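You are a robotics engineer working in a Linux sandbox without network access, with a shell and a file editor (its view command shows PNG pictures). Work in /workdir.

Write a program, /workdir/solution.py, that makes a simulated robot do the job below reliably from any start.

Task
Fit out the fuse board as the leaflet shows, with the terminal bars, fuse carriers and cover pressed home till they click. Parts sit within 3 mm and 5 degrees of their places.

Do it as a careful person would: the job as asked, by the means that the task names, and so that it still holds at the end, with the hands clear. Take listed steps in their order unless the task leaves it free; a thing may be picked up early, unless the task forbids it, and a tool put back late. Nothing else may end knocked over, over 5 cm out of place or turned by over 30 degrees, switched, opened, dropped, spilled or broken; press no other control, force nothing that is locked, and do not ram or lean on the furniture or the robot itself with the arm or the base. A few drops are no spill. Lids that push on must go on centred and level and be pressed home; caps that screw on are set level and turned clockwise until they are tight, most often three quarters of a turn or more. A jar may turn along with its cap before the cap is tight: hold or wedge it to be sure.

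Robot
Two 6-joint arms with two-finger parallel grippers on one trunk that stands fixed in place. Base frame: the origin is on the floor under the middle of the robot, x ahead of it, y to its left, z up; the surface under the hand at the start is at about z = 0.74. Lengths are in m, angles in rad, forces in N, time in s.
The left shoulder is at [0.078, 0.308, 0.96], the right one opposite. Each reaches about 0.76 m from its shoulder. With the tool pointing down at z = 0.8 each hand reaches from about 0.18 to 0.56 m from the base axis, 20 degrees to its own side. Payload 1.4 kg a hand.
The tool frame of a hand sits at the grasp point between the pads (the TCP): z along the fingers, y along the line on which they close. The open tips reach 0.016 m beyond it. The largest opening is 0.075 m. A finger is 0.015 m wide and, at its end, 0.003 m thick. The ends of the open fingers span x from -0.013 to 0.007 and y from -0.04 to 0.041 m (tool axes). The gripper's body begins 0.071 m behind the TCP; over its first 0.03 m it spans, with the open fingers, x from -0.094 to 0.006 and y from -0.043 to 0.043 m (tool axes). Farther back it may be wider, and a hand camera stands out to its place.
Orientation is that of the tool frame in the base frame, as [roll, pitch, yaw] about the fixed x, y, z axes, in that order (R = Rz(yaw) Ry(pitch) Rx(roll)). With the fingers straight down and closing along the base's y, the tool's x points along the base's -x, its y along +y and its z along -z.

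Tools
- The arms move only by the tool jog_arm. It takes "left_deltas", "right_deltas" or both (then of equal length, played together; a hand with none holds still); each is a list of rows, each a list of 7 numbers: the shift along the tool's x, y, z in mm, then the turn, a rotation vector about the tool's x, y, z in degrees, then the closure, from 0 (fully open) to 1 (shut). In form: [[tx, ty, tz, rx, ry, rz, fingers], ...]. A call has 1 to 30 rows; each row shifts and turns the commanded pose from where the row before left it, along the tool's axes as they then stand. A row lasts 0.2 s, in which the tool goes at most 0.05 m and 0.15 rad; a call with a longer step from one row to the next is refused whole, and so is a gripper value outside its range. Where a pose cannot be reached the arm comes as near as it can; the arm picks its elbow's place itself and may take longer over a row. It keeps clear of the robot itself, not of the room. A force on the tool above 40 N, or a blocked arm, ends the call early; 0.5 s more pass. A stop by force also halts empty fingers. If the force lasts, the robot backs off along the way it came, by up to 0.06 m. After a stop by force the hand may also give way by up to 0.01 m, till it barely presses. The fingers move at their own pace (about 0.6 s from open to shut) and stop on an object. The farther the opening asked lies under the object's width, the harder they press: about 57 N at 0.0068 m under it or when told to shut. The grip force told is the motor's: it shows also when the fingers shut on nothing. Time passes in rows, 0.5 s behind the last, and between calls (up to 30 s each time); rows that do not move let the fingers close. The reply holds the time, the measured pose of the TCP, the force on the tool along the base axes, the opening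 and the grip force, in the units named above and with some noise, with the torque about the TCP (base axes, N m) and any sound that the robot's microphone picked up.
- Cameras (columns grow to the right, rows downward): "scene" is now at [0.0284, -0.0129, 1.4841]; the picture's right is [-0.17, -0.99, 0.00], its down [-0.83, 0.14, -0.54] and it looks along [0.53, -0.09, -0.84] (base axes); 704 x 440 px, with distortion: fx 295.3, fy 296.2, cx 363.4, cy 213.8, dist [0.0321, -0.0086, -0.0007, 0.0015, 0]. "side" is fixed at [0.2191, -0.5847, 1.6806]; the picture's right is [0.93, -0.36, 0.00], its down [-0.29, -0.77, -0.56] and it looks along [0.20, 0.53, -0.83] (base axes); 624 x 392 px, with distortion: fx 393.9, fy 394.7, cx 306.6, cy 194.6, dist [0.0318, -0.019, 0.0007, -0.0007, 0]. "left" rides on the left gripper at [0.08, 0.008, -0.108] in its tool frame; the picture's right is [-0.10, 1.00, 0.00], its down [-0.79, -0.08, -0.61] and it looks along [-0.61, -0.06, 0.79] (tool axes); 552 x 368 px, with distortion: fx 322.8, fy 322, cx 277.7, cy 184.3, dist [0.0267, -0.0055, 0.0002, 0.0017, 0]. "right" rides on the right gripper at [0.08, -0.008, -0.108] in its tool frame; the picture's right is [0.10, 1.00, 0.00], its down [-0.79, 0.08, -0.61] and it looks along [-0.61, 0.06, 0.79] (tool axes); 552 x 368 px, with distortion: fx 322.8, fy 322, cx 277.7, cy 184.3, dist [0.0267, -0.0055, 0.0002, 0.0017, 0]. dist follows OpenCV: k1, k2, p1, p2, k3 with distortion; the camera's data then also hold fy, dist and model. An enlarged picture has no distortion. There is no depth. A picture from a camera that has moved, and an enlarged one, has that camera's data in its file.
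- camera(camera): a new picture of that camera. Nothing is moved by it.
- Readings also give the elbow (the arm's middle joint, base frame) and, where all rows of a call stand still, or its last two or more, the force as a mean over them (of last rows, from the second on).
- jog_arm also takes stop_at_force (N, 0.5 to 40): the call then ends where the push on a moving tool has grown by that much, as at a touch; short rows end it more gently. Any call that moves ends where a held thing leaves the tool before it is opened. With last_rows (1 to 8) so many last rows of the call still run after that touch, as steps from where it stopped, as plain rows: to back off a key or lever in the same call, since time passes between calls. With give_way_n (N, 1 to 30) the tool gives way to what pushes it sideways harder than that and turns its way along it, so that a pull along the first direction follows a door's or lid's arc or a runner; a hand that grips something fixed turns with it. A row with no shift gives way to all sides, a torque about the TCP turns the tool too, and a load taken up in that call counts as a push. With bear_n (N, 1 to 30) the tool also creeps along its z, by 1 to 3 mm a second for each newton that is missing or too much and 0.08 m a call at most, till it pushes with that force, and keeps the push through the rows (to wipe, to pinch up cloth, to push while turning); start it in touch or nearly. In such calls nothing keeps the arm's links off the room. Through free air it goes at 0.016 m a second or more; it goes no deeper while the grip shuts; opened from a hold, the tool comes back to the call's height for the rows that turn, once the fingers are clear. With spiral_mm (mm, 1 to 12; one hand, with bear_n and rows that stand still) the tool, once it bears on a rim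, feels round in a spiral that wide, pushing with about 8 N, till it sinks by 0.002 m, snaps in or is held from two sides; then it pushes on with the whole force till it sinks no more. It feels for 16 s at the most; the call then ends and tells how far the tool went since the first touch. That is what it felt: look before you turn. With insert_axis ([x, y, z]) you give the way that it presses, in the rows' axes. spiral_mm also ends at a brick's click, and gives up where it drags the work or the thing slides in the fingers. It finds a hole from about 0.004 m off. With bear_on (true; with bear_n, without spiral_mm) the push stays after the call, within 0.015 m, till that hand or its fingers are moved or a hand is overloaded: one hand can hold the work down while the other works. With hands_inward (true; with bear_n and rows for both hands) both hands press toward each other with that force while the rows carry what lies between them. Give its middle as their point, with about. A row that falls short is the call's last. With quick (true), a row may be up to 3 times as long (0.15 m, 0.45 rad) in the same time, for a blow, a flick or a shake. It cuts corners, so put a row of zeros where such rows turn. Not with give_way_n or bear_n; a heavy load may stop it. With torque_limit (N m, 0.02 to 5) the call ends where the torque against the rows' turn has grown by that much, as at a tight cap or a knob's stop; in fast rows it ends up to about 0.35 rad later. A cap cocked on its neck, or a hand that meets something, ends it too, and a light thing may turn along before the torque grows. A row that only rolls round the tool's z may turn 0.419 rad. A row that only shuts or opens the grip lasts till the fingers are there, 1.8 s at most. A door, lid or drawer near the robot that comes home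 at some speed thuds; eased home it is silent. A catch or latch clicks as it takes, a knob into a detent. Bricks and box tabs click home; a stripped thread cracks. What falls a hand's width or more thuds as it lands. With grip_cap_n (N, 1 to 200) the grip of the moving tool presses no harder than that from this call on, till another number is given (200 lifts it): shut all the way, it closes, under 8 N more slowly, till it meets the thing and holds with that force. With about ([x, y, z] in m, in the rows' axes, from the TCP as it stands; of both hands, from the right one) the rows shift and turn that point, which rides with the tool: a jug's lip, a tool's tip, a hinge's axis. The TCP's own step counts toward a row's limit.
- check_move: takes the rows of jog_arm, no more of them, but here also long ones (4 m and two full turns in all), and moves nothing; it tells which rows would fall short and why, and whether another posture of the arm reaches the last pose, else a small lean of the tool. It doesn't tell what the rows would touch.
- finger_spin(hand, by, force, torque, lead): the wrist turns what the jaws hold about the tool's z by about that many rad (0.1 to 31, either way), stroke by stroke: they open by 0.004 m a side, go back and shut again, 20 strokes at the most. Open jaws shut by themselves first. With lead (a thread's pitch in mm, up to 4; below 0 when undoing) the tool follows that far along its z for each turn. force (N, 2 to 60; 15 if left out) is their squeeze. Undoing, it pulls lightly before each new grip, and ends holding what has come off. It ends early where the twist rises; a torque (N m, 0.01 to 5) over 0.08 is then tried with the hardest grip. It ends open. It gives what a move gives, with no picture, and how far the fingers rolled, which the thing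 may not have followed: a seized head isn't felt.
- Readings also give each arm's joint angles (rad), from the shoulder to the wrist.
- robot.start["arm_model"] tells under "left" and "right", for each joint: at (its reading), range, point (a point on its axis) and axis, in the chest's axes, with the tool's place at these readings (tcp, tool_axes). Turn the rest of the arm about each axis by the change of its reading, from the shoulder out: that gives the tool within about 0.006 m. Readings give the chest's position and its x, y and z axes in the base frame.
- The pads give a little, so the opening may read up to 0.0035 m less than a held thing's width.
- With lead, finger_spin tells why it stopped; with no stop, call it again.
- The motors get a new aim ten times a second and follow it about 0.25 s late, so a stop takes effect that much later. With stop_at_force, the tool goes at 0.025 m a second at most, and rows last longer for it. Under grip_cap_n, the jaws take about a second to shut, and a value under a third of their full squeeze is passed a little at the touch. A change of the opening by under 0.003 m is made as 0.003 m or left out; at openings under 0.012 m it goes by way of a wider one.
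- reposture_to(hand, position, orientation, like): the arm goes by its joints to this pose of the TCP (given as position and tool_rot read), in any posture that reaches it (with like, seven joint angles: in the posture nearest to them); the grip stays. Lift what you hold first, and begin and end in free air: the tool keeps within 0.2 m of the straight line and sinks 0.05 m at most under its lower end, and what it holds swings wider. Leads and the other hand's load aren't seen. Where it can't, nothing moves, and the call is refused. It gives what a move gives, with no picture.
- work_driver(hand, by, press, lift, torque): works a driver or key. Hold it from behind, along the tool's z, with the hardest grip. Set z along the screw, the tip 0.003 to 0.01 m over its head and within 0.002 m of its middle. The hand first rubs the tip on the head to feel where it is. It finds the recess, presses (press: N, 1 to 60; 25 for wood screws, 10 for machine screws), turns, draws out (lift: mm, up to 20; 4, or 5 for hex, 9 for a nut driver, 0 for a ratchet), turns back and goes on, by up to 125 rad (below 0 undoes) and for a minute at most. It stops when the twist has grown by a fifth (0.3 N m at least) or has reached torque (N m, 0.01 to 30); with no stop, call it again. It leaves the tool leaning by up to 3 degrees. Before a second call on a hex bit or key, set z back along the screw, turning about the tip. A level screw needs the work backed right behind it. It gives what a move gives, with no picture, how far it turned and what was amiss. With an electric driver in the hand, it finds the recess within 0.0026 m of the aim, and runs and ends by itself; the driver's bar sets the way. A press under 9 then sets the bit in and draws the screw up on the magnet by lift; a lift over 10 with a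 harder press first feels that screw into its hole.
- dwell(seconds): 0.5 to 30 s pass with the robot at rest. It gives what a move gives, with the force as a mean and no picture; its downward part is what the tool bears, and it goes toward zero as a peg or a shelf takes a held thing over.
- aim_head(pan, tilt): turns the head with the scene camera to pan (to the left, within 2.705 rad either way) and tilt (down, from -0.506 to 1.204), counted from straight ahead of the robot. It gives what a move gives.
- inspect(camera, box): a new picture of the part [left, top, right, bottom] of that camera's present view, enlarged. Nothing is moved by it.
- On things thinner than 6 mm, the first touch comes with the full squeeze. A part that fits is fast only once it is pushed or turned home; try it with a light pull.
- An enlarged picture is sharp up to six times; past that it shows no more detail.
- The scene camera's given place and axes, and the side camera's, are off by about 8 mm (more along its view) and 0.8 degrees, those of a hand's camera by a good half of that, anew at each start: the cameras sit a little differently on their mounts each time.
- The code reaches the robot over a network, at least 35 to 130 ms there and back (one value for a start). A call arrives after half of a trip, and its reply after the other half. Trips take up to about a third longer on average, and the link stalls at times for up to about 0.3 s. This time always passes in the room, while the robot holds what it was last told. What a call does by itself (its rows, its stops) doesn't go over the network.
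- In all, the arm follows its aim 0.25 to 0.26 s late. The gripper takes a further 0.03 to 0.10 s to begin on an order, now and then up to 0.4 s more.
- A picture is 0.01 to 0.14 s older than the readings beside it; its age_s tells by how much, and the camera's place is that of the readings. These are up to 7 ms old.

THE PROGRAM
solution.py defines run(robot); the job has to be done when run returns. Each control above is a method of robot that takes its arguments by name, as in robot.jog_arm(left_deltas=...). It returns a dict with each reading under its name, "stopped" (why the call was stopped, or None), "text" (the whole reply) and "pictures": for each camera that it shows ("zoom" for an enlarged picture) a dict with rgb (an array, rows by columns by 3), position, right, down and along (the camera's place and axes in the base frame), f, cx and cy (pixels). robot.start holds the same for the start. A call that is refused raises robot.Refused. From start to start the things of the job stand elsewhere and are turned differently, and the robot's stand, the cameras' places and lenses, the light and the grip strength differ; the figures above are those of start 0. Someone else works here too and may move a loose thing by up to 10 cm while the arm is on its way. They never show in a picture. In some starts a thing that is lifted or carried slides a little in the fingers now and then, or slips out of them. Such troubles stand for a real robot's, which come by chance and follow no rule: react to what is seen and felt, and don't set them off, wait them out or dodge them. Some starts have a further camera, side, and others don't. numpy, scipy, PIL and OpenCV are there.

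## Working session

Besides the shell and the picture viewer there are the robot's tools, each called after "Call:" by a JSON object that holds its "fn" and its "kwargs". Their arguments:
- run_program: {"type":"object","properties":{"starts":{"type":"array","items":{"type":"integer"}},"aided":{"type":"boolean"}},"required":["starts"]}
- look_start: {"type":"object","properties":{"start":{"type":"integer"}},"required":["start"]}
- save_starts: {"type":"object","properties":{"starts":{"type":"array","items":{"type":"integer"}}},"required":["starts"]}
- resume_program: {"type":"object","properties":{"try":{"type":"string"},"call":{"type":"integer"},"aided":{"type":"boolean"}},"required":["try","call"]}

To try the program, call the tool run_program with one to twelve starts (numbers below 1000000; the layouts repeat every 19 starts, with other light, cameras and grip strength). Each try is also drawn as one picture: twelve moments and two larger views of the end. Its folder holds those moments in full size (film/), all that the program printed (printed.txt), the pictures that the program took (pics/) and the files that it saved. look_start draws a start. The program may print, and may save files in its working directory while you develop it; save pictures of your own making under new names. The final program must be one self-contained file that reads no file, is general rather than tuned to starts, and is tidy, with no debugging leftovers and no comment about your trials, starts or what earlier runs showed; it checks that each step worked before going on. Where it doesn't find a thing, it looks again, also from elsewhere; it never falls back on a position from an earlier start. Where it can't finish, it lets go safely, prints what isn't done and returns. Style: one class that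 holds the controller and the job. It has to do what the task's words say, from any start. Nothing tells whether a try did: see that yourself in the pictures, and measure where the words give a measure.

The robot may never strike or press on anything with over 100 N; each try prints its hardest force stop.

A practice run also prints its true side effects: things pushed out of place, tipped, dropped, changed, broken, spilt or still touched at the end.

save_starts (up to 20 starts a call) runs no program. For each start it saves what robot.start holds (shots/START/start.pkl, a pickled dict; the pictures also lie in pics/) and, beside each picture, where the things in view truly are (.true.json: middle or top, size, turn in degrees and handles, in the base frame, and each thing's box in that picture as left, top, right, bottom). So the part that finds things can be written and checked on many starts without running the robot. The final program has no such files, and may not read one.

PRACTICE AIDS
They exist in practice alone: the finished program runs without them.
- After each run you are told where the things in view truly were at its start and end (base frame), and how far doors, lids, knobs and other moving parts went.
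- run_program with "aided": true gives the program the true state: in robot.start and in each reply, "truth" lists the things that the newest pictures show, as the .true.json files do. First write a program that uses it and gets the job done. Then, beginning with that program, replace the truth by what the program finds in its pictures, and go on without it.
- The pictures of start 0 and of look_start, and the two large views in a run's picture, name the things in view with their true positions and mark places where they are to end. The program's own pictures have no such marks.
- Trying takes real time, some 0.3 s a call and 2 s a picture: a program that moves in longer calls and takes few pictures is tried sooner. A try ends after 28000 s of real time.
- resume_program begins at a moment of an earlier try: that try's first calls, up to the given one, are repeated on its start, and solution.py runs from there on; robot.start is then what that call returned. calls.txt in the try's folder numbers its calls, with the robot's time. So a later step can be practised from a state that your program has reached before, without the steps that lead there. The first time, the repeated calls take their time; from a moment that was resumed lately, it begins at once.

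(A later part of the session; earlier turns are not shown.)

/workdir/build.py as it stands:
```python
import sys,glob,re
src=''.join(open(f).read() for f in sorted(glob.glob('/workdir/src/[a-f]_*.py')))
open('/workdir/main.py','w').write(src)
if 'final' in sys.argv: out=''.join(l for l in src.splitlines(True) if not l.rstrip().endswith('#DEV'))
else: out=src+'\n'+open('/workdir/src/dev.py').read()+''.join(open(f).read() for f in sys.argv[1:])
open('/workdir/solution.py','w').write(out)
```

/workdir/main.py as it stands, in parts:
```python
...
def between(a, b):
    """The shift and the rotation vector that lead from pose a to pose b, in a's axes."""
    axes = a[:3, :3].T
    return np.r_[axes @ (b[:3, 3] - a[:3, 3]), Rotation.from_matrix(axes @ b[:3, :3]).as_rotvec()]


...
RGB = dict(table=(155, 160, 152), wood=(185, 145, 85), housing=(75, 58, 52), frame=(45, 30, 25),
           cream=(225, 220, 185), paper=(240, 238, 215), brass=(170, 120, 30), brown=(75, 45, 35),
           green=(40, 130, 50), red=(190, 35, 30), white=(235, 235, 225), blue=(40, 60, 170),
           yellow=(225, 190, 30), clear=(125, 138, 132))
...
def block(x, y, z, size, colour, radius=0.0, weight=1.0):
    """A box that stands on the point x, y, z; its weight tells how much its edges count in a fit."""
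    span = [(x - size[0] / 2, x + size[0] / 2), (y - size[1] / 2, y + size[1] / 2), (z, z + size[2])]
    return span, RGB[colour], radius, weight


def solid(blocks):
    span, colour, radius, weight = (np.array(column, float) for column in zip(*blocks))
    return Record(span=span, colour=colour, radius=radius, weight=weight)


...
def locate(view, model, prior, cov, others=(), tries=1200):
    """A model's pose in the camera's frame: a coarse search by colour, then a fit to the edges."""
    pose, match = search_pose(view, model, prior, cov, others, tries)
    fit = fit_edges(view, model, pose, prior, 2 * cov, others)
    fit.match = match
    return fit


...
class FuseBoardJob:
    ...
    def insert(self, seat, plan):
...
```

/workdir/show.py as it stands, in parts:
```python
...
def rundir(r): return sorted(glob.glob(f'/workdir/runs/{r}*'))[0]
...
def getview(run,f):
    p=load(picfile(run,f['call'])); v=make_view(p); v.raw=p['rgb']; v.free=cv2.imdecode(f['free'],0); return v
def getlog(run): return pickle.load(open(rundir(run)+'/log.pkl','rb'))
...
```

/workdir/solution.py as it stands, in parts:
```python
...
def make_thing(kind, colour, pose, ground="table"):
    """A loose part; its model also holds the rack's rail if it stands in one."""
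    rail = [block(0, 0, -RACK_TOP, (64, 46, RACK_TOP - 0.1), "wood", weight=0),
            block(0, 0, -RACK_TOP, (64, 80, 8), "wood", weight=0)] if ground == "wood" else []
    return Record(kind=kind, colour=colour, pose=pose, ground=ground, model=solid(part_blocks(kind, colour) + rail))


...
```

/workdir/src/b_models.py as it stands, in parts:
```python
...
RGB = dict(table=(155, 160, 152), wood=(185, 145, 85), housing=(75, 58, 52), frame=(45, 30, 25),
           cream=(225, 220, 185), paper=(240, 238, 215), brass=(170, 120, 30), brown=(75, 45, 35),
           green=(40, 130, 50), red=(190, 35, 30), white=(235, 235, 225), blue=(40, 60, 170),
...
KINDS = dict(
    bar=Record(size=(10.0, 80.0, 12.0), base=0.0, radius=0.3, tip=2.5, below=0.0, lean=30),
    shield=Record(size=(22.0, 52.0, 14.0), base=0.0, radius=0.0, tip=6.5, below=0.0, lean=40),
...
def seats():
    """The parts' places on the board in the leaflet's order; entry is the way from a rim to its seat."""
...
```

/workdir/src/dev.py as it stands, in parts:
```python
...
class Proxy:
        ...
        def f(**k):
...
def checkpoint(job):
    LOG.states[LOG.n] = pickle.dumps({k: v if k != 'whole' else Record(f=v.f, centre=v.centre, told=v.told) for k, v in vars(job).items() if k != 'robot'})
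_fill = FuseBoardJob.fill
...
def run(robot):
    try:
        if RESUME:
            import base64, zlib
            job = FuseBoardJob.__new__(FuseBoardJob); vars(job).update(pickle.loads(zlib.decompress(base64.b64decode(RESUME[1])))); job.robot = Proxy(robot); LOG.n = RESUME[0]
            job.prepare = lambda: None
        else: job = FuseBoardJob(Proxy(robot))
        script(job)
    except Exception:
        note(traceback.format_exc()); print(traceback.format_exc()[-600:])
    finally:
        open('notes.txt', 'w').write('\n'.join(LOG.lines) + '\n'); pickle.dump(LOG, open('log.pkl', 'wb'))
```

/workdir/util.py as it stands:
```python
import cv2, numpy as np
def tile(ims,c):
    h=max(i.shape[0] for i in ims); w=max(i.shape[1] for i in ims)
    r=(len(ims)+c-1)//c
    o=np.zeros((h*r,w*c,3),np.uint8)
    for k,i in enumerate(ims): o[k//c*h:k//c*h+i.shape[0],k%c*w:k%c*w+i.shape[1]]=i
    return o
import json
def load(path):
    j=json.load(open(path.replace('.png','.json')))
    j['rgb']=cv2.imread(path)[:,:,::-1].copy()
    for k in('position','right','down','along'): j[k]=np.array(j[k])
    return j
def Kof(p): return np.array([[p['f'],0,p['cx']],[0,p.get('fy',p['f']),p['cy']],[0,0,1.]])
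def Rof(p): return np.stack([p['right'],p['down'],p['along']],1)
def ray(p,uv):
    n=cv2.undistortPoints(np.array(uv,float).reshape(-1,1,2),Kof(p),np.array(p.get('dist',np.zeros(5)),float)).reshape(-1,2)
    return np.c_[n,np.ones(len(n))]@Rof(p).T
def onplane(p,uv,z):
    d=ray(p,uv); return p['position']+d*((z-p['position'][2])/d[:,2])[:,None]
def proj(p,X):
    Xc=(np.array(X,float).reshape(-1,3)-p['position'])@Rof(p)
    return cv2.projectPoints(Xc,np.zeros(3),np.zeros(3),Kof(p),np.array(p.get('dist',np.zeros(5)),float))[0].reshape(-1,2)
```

```bash
cd /workdir && python3 show.py 015 34 1 100,0,450,220 4 && cp tmp/a.png tmp/b.png
```

```text
(no output)
```

View /workdir/tmp/a.png

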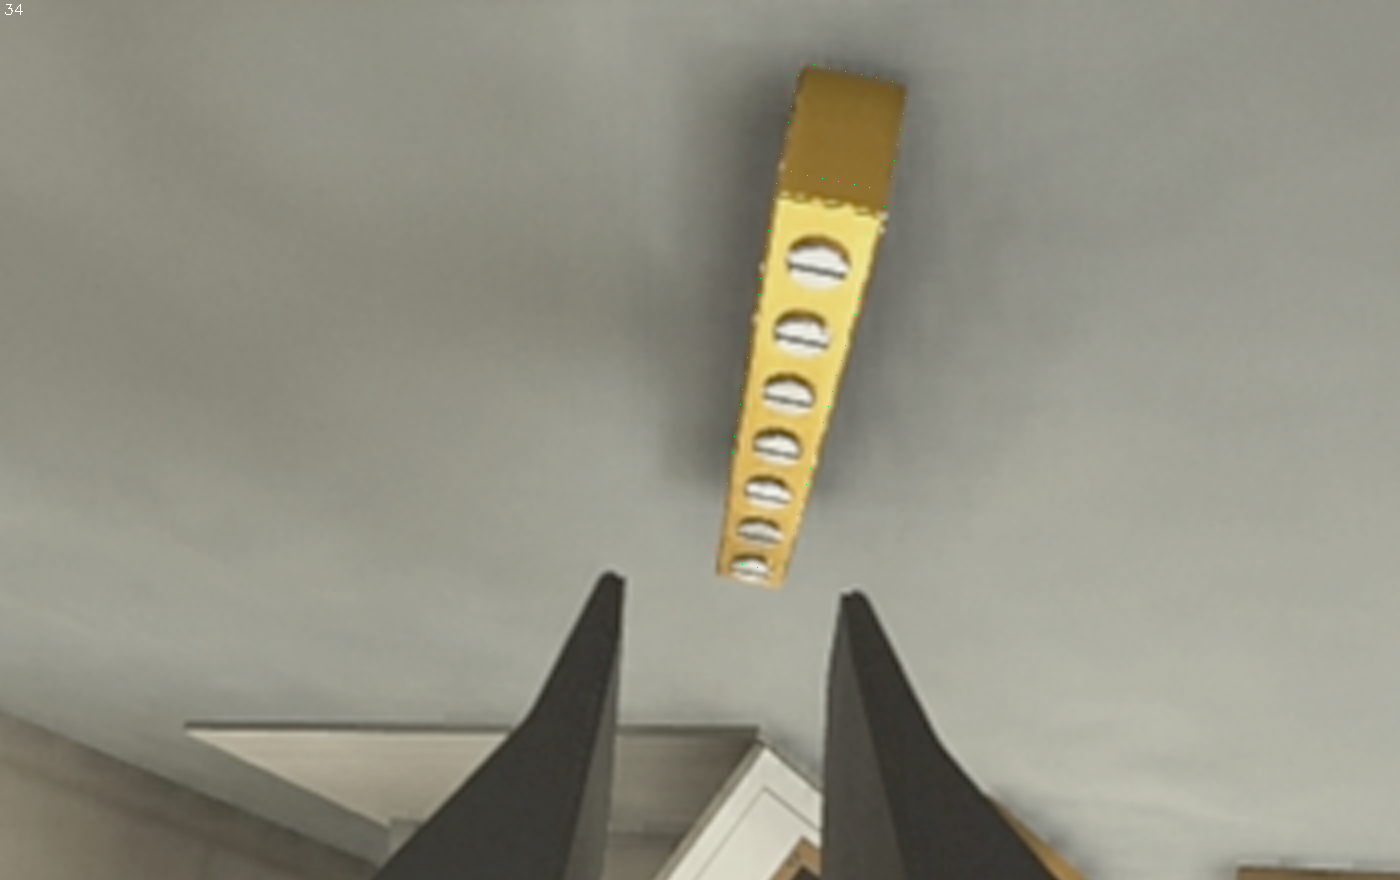

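```bash
cd /workdir && cat > tmp/barfit.py <<'EOF'
import sys; sys.path.insert(0,'/workdir')
from show import *
import main
np.set_printoptions(precision=1,suppress=True,linewidth=200)
RGB['brass']=(205,160,55)
L=getlog('015'); f=L.fits[-1]; v=getview('015',f)
for size in product((10,11),(78,82),(12,13,14,15)):
    m=solid([block(0,0,0,size,'brass',.3)]); r=locate(v,m,f['prior'],f['cov'],f['others'],600)
    print(size,round(r.match,2),round(r.quality,2),between(f['prior'],r.pose)*[1,1,1,57,57,57])
EOF
python3 tmp/barfit.py
```

```text
(10, 78, 12) 0.68 0.78 [3.2 6.2 0.4 0.1 0.2 0.6]
(10, 78, 13) 0.67 0.92 [ 3.2  6.5  0.8 -0.1  0.3  0.6]
(10, 78, 14) 0.68 0.94 [3.3 6.  0.1 0.2 0.2 0.6]
(10, 78, 15) 0.66 0.9 [ 3.4  4.  -1.8 -0.1 -0.3  0.6]
(10, 82, 12) 0.68 0.8 [3.3 4.4 0.5 0.2 0.1 0.6]
(10, 82, 13) 0.68 0.88 [3.3 4.1 0.3 0.1 0.1 0.6]
(10, 82, 14) 0.63 0.93 [3.3 4.  0.1 0.2 0.1 0.6]
(10, 82, 15) 0.64 0.9 [ 3.4  2.4 -1.3 -0.2 -0.2  0.6]
(11, 78, 12) 0.69 0.89 [ 3.6  3.  -2.8 -0.  -0.2  0.4]
(11, 78, 13) 0.68 0.9 [ 3.6  1.9 -4.1  0.2 -0.4  0.4]
(11, 78, 14) 0.67 0.87 [ 3.7  1.1 -5.   0.3 -0.5  0.5]
(11, 78, 15) 0.69 0.83 [ 3.7  0.7 -5.2  0.1 -0.5  0.5]
(11, 82, 12) 0.7 0.84 [ 3.6  0.9 -3.   0.1 -0.3  0.4]
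(11, 82, 13) 0.67 0.86 [ 3.7  0.4 -3.4 -0.1 -0.4  0.5]
(11, 82, 14) 0.68 0.85 [ 3.7 -0.4 -4.1 -0.1 -0.5  0.6]
(11, 82, 15) 0.66 0.85 [ 3.8 -1.4 -5.4  0.1 -0.7  0.6]
```

```bash
cd /workdir && sed -i 's/brass=(170, 120, 30)/brass=(205, 160, 55)/; s/size=(10.0, 80.0, 12.0)/size=(10.0, 80.0, 14.0)/' src/b_models.py && python3 - <<'EOF'
p='src/dev.py'; s=open(p).read()
s=s.replace("            job.prepare = lambda: None\n","""            job.prepare = lambda: None
            job.loose = [make_thing(t.kind, t.colour, t.pose, t.ground) for t in job.loose]
            old = job.seats; job.seats = seats()
            for a, b in zip(old, job.seats): b.filled = a.filled
""").replace("for k, v in vars(job).items() if k != 'robot'","for k, v in vars(job).items() if k not in ('robot', 'prepare')")
open(p,'w').write(s)
open('resume.py','w').write('''"""python3 resume.py RUN CALL [extra files] -> solution.py that goes on from that checkpoint"""
import sys,subprocess,base64,zlib
from show import getlog,rundir
L=getlog(sys.argv[1]); call=int(sys.argv[2]); assert call in L.states, sorted(L.states)
subprocess.run(['python3','build.py',*sys.argv[3:]])
open('solution.py','a').write(f"\\nRESUME = ({call}, {base64.b64encode(zlib.compress(L.states[call]))!r})\\n")
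print(rundir(sys.argv[1]),call)
''')
EOF
python3 resume.py 015 30
```

```text
/workdir/runs/015_start0 30
```

Call:
{"fn": "resume_program", "kwargs": {"try": "015_start0", "call": 30}}

```text
start 0: the program ran to its end; ended at 185 s after 51 calls; force stops 0; side effects: pw terminal is still touched; picture: runs/016_start0/film.png
truly, at the start (base frame, m): green fuse shield middle [0.379, 0.273, 0.747], turned -100.0 degrees; red fuse shield middle [0.566, 0.333, 0.747], turned -104.0 degrees; white fuse shield middle [0.483, 0.4, 0.747], turned -65.0 degrees; blue fuse shield middle [0.379, 0.107, 0.747], turned -64.0 degrees; red fuse shield middle [0.527, 0.279, 0.747], turned -93.0 degrees; yellow fuse shield middle [0.382, 0.206, 0.747], turned -78.0 degrees; white fuse shield middle [0.483, 0.35, 0.747], turned -84.0 degrees; blue fuse shield middle [0.524, 0.22, 0.747], turned -96.0 degrees; green fuse carrier middle [0.429, -0.437, 0.767], turned -77.0 degrees; red fuse carrier middle [0.394, -0.285, 0.767], turned -77.0 degrees; white fuse carrier middle [0.484, -0.318, 0.767], turned -77.0 degrees; blue fuse carrier middle [0.418, -0.387, 0.767], turned -77.0 degrees; red fuse carrier middle [0.507, -0.419, 0.767], turned -77.0 degrees; yellow fuse carrier middle [0.472, -0.267, 0.767], turned -77.0 degrees; white fuse carrier middle [0.406, -0.336, 0.767], turned -77.0 degrees; blue fuse carrier middle [0.496, -0.369, 0.767], turned -77.0 degrees
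truly, at the end (base frame, m): green fuse shield middle [0.379, 0.273, 0.747], turned -100.0 degrees; red fuse shield middle [0.566, 0.333, 0.747], turned -104.0 degrees; white fuse shield middle [0.483, 0.4, 0.747], turned -65.0 degrees; blue fuse shield middle [0.379, 0.107, 0.747], turned -64.0 degrees; red fuse shield middle [0.527, 0.279, 0.747], turned -93.0 degrees; yellow fuse shield middle [0.382, 0.206, 0.747], turned -78.0 degrees; white fuse shield middle [0.483, 0.35, 0.747], turned -84.0 degrees; blue fuse shield middle [0.524, 0.22, 0.747], turned -96.0 degrees; green fuse carrier middle [0.429, -0.437, 0.767], turned -77.0 degrees; red fuse carrier middle [0.394, -0.285, 0.767], turned -77.0 degrees; white fuse carrier middle [0.484, -0.318, 0.767], turned -77.0 degrees; blue fuse carrier middle [0.418, -0.387, 0.767], turned -77.0 degrees; red fuse carrier middle [0.507, -0.419, 0.767], turned -77.0 degrees; yellow fuse carrier middle [0.472, -0.267, 0.767], turned -77.0 degrees; white fuse carrier middle [0.406, -0.336, 0.767], turned -77.0 degrees; blue fuse carrier middle [0.496, -0.369, 0.767], turned -77.0 degrees
base + shape.size[2] / 2)), 30)
    ~~~~~~~~~~^^^^^^^^^^^^^^^^^^^^^^^^^^^^^^^^^^^^^^^^^^^^^^^^^^^^^^^^^^^^^^^^^^^^^^^^^^^^^^^^^^^^
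  File "solution.py", line 818, in press
    self.send(arm, [self.command(arm, target, force, point)], pace=6, still=1)
    ~~~~~~~~~^^^^^^^^^^^^^^^^^^^^^^^^^^^^^^^^^^^^^^^^^^^^^^^^^^^^^^^^^^^^^^^^^
  File "solution.py", line 724, in send
    raise RuntimeError(f"the {arm.name} arm was stopped: {reply['stopped'] or 'out of reach'}")
RuntimeError: the left arm was stopped: stopped in row 6 (left hand): the arm was blocked; the commanded pose is now the measured one
```

```bash
cd /workdir; grep -v settle runs/016*/notes.txt | cut -c1-200 | head -90
```

```text
  31    71 checkpoint
  31    71 == relay [629.1 -409.8] right 35 24.00 93.49 [405.0 -120.0] 0.00
  35    93 loose 0.60 0.88 [2.6 5.5 1.6 0.4 0.3 0.7]
  37    96 loose 0.69 0.81 [-0.3 1.4 -1.9 -0.1 0.1 -0.3]
  39   100 gripped [0.7 0.3 1.8] 9.20
  41   102 held 0.85 0.95 [0.2 1.2 -0.6 0.1 -1.4 0.5]
  49   120 == terminal bar 1 left 30 24.00 44.00
  55   138 loose 0.77 0.88 [-0.8 0.6 -0.1 0.1 -0.0 -0.1]
  57   141 loose 0.72 0.90 [-0.1 -0.3 0.3 0.1 -0.1 -0.0]
  59   145 gripped [0.3 -0.4 1.6] 9.20
  61   147 held 0.77 0.97 [0.1 -0.1 1.1 -1.7 0.2 0.2]
  66   156 held 0.81 0.87 [-0.0 -0.1 0.1 -0.1 -0.1 0.0]
  66   156 board 0.88 0.83 [-0.2 -0.2 0.6 0.2 -0.0 -0.3] [0.1 0.1 0.2 0.1 0.1 0.1]
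  72   166 held 0.70 0.78 [0.1 0.8 -0.3 0.2 -0.0 0.1]
  72   166 board 0.88 0.84 [1.1 0.9 -0.1 -0.1 -0.1 -0.2] [0.1 0.1 0.2 0.1 0.1 0.1]
  72   166 off [0.6 -0.3 8.6 -0.4 -0.9 0.4]
  74   172 down [0.7 0.2 3.6] False [-3.0 0.7 -1.6]
  75   172 held 0.84 1.00 [-0.1 -0.3 0.1 -0.1 -0.0 -0.1]
  76   175 press 7 [3.3 -1.3 6.1] [0.3 1.9 -0.9] [0.6 0.6 -0.5] False
  77   177 press 12 [8.2 -2.3 11.6] [-0.2 2.4 -2.5] [0.7 0.9 -0.5] False
  78   179 press 17 [1.7 0.2 14.7] [-2.2 2.0 -4.7] [1.0 1.1 -0.7] False
  79   181 press 22 [-0.5 0.1 20.8] [-3.2 3.3 -7.1] [1.1 1.1 -0.9] False
  80   183 press 26 [-1.4 0.9 22.5] [-5.1 2.7 -9.1] [1.5 1.2 -1.0] False
  81   185 TEXT stopped in row 6 (left hand): the arm was blocked; the commanded pose is now the measured one
  81   185 Traceback (most recent call last):
  File "solution.py", line 1219, in run
    script(job)
    ~~~~~~^^^^^
  File "solution.py", line 1207, in script
    def script(job): job.run()
                     ~~~~~~~^^
  File "solution.py", line 1168, in run
    self.fill(seat)
    ~~~~~~~~~^^^^^^
  File "solution.py", line 1205, in fill
    self.send(self.arms[0], still=1); checkpoint(self); note('checkpoint'); return _fill(self, seat)
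                                                                                   ~~~~~^^^^^^^^^^^^
  File "solution.py", line 1140, in fill
    return self.insert(seat, plan)
           ~~~~~~~~~~~^^^^^^^^^^^^
  File "solution.py", line 1122, in insert
    self.press(arm, target, apply(self.board @ place, (0, 0, shape.base + shape.size[2] / 2)), 30)
    ~~~~~~~~~~^^^^^^^^^^^^^^^^^^^^^^^^^^^^^^^^^^^^^^^^^^^^^^^^^^^^^^^^^^^^^^^^^^^^^^^^^^^^^^^^^^^^
  File "solution.py", line 818, in press
    self.send(arm, [self.command(arm, target, force, point)], pace=6, still=1)
    ~~~~~~~~~^^^^^^^^^^^^^^^^^^^^^^^^^^^^^^^^^^^^^^^^^^^^^^^^^^^^^^^^^^^^^^^^^
  File "solution.py", line 724, in send
    raise RuntimeError(f"the {arm.name} arm was stopped: {reply['stopped'] or 'out of reach'}")
RuntimeError: the left arm was stopped: stopped in row 6 (left hand): the arm was blocked; the commanded pose is now the measured one
```

```bash
cd /workdir; ls; ls src tmp runs; wc -l src/*
```

```text
build.py
devbase.py
exp.py
kin.py
main.py
pics
resume.py
runs
shots
show.py
solution.py
src
start0
tmp
util.py
vis.py
visdev.py
runs:
002_start0
003_start0
004_start0
005_start0
007_start0
007_start3
008_start3
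009_start0
010_start0
011_start11
011_start14
011_start18
011_start7
012_start0
013_start0
014_start0
015_start0
016_start0

src:
a_head.py
b_models.py
c_vision.py
d_find.py
dev.py
e_arm.py
f_job.py

tmp:
G.pkl
a.png
b.png
barfit.py
bl.py
boards.pkl
bundle0.py
bundle1.py
bundle2.py
c13.py
c14.py
c15.py
fr.py
geo.py
lay.pkl
lay.py
lay2.py
p1.txt
plans.py
reach.py
reg.py
s1.py
surv.py
t.py
tips.py
tr.py
tri.py
views.pkl
   84 src/a_head.py
   93 src/b_models.py
  250 src/c_vision.py
   97 src/d_find.py
   50 src/dev.py
  148 src/e_arm.py
  500 src/f_job.py
 1222 total
```

```bash
cd /workdir; cat src/a_head.py src/b_models.py
```

```text
"""Fits out the fuse board: terminal bars, shields, fuse carriers and cover, in the leaflet's order.

The head camera finds the board and the loose parts. The hand cameras then fit box models of
the board and the parts to their pictures, which guides each grip and each insertion and
teaches the program how far the soft arms are from their readings.
Lengths are in mm and poses are 4x4 matrices, in the base frame unless said otherwise.
"""
from itertools import product
from types import SimpleNamespace as Record

import cv2
import numpy as np
from scipy.optimize import least_squares
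from scipy.spatial.transform import Rotation

TABLE_Z = 740.0


# ---------------------------------------------------------------- poses

def turn(vector):
    return cv2.Rodrigues(np.array(vector, float))[0]


def frame(position=(0, 0, 0), axes=None):
    pose = np.eye(4)
    pose[:3, 3] = position
    if axes is not None:
        pose[:3, :3] = axes
    return pose


def spin(x=0.0, y=0.0, z=0.0):
    """A pure turn by a rotation vector in degrees."""
    return frame(axes=turn(np.radians([x, y, z])))


def raised(pose, height):
    return frame((0, 0, height)) @ pose


def inverse(pose):
    return frame(-pose[:3, :3].T @ pose[:3, 3], pose[:3, :3].T)


def apply(pose, points):
    return np.asarray(points, float) @ pose[:3, :3].T + pose[:3, 3]


def step(twist):
    return frame(twist[:3], turn(twist[3:]))


def between(a, b):
    """The shift and the rotation vector that lead from pose a to pose b, in a's axes."""
    axes = a[:3, :3].T
    return np.r_[axes @ (b[:3, 3] - a[:3, 3]), Rotation.from_matrix(axes @ b[:3, :3]).as_rotvec()]


def spread(shift, degrees):
    """Covariance of a pose from its standard deviations."""
    return np.diag(np.r_[np.broadcast_to(shift, 3), np.radians(np.broadcast_to(degrees, 3))] ** 2)


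def carried(cov, pose):
    """The covariance of a frame with this pose, expressed in the frame that the pose is given in."""
    adjoint = np.kron(np.eye(2), pose[:3, :3])
    adjoint[:3, 3:] = np.cross(pose[:3, 3], pose[:3, :3].T).T
    return adjoint @ cov @ adjoint.T


def heading(pose):
    return np.degrees(np.arctan2(pose[1, 0], pose[0, 0]))


def levelled(pose, height=None):
    """A pose with the same heading but no tilt, at the same or a given height."""
    return frame((*pose[:2, 3], pose[2, 3] if height is None else height)) @ spin(z=heading(pose))


def cheapest(plans):
    return min(filter(None, plans), key=lambda plan: plan.cost, default=None)


# ---------------------------------------------------------------- what the things look like

RGB = dict(table=(155, 160, 152), wood=(185, 145, 85), housing=(75, 58, 52), frame=(45, 30, 25),
           cream=(225, 220, 185), paper=(240, 238, 215), brass=(205, 160, 55), brown=(75, 45, 35),
           green=(40, 130, 50), red=(190, 35, 30), white=(235, 235, 225), blue=(40, 60, 170),
           yellow=(225, 190, 30), clear=(125, 138, 132))
WAY_COLOURS = ("green", "red", "white", "blue", "red", "yellow", "white", "blue")

# The board's frame: x to the right, y away from the robot, z up from the table.
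WAYS_X, WAYS_Y, WAY_PITCH, WAYS_TOP = -30.0, -12.6, 28.0, 45.9
CLIPS_X, CLIPS_Y, CLIPS_TOP = (-90.0, 30.0), 52.3, 45.5
HOUSING_TOP, POCKET_FLOOR, POCKET_RIM = 35.5, 41.0, 48.0

# A part's frame stands under the middle of its body, and the fingers close along its x.
# size: the body (the cover's handle), which begins at the height `base`; tip: the fingertips'
# height in a grip; below: how far it reaches under its frame; lean: the most that the hand may
# lean while fitting it.
KINDS = dict(
    bar=Record(size=(10.0, 80.0, 14.0), base=0.0, radius=0.3, tip=2.5, below=0.0, lean=30),
    shield=Record(size=(22.0, 52.0, 14.0), base=0.0, radius=0.0, tip=6.5, below=0.0, lean=40),
    carrier=Record(size=(19.5, 45.5, 22.0), base=0.0, radius=1.5, tip=7.0, below=16.0, lean=52),
    cover=Record(size=(60.5, 9.5, 16.5), base=45.0, radius=1.0, tip=48.0, below=0.0, lean=30))
COVER_SIZE = (237.0, 68.0, 45.0)
RACK_TOP = 24.0


def block(x, y, z, size, colour, radius=0.0, weight=1.0):
    """A box that stands on the point x, y, z; its weight tells how much its edges count in a fit."""
    span = [(x - size[0] / 2, x + size[0] / 2), (y - size[1] / 2, y + size[1] / 2), (z, z + size[2])]
    return span, RGB[colour], radius, weight


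def solid(blocks):
    span, colour, radius, weight = (np.array(column, float) for column in zip(*blocks))
    return Record(span=span, colour=colour, radius=radius, weight=weight)


def corners(model):
    return np.concatenate([model.span[:, (0, 1, 2), sides] for sides in product((0, 1), repeat=3)])


def part_blocks(kind, colour):
    shape = KINDS[kind]
    blocks = [block(0, 0, shape.base, shape.size, colour, shape.radius)]
    if kind == "carrier":
        blocks += [block(0, y, -shape.below, (10, 2, shape.below), "brass", weight=0) for y in (-14, 14)]
    if kind == "cover":
        blocks.append(block(0, 0, 0, COVER_SIZE, "clear", weight=0))
    return blocks


def board_blocks():
    top = HOUSING_TOP
    blocks = [block(0, 0, 0, (360.7, 170.1, 11.3), "wood"),
              block(0, 0, 8, (318.6, 142.7, top - 8), "housing", 2),
              block(WAYS_X, -57.7, top, (224, 18.2, 0.1), "paper"),
              block(128, -54.7, top, (42.3, 10.2, 0.1), "paper"),
              block(128, -9.8, top - 3, (39.9, 60.1, 15.2), "cream", 2),
              block(128, -16, top + 12, (18, 12, 10), "red", 1, 0),
              block(WAYS_X, WAYS_Y, top, (229.2, 59.4, WAYS_TOP - top), "frame", weight=0.3)]
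    for x in CLIPS_X:
        blocks.append(block(x, CLIPS_Y, top, (83.4, 11, 2.9), "cream"))
        for end in (-1, 1):
            blocks.append(block(x + end * 43.1, CLIPS_Y, top, (2.8, 19, CLIPS_TOP - top), "cream"))
            blocks += [block(x + end * 34.8, CLIPS_Y + side * 8.1, top, (13.8, 2.8, CLIPS_TOP - top), "cream")
                       for side in (-1, 1)]
    return blocks


def seats():
    """The parts' places on the board in the leaflet's order; entry is the way from a rim to its seat."""
    def seat(name, kind, colour, position, entry, yaw=0):
        return Record(name=name, kind=kind, colour=colour, pose=frame(position) @ spin(z=yaw),
                      entry=entry, filled=False)
    ways = [(n + 1, colour, WAYS_X + WAY_PITCH * (n - 3.5)) for n, colour in enumerate(WAY_COLOURS)]
    return ([seat(f"terminal bar {n + 1}", "bar", "brass", (x, CLIPS_Y, HOUSING_TOP + 2.9), 7.1, 90)
             for n, x in enumerate(CLIPS_X)]
            + [seat(f"{colour} shield of way {n}", "shield", colour, (x, WAYS_Y, POCKET_FLOOR), 7.0)
               for n, colour, x in ways]
            + [seat(f"{colour} carrier of way {n}", "carrier", colour, (x, WAYS_Y, POCKET_FLOOR + 14), 16.0)
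               for n, colour, x in ways]
            + [seat("cover", "cover", "brown", (WAYS_X, WAYS_Y, HOUSING_TOP), 41.5)])


# The hand in its tool frame. A finger is two convex pieces, with y counted from its pad.
FINGER = (np.array([(6, 0, 15.5), (6, 3, 15.5), (-6, 0, 15.5), (-6, 3, 15.5),
                    (6, 0, -12), (6, 8, -12), (-33, 0, -12)]),
          np.array([(6, 0, -12), (6, 8, -12), (-33, 0, -12),
                    (9, 25, -58), (9, 25, -75), (-80, -1, -60), (6, 0, -75)]))
APEX = np.array([6, 1.67, 15.5])
FULL_OPENING = 75.0
```

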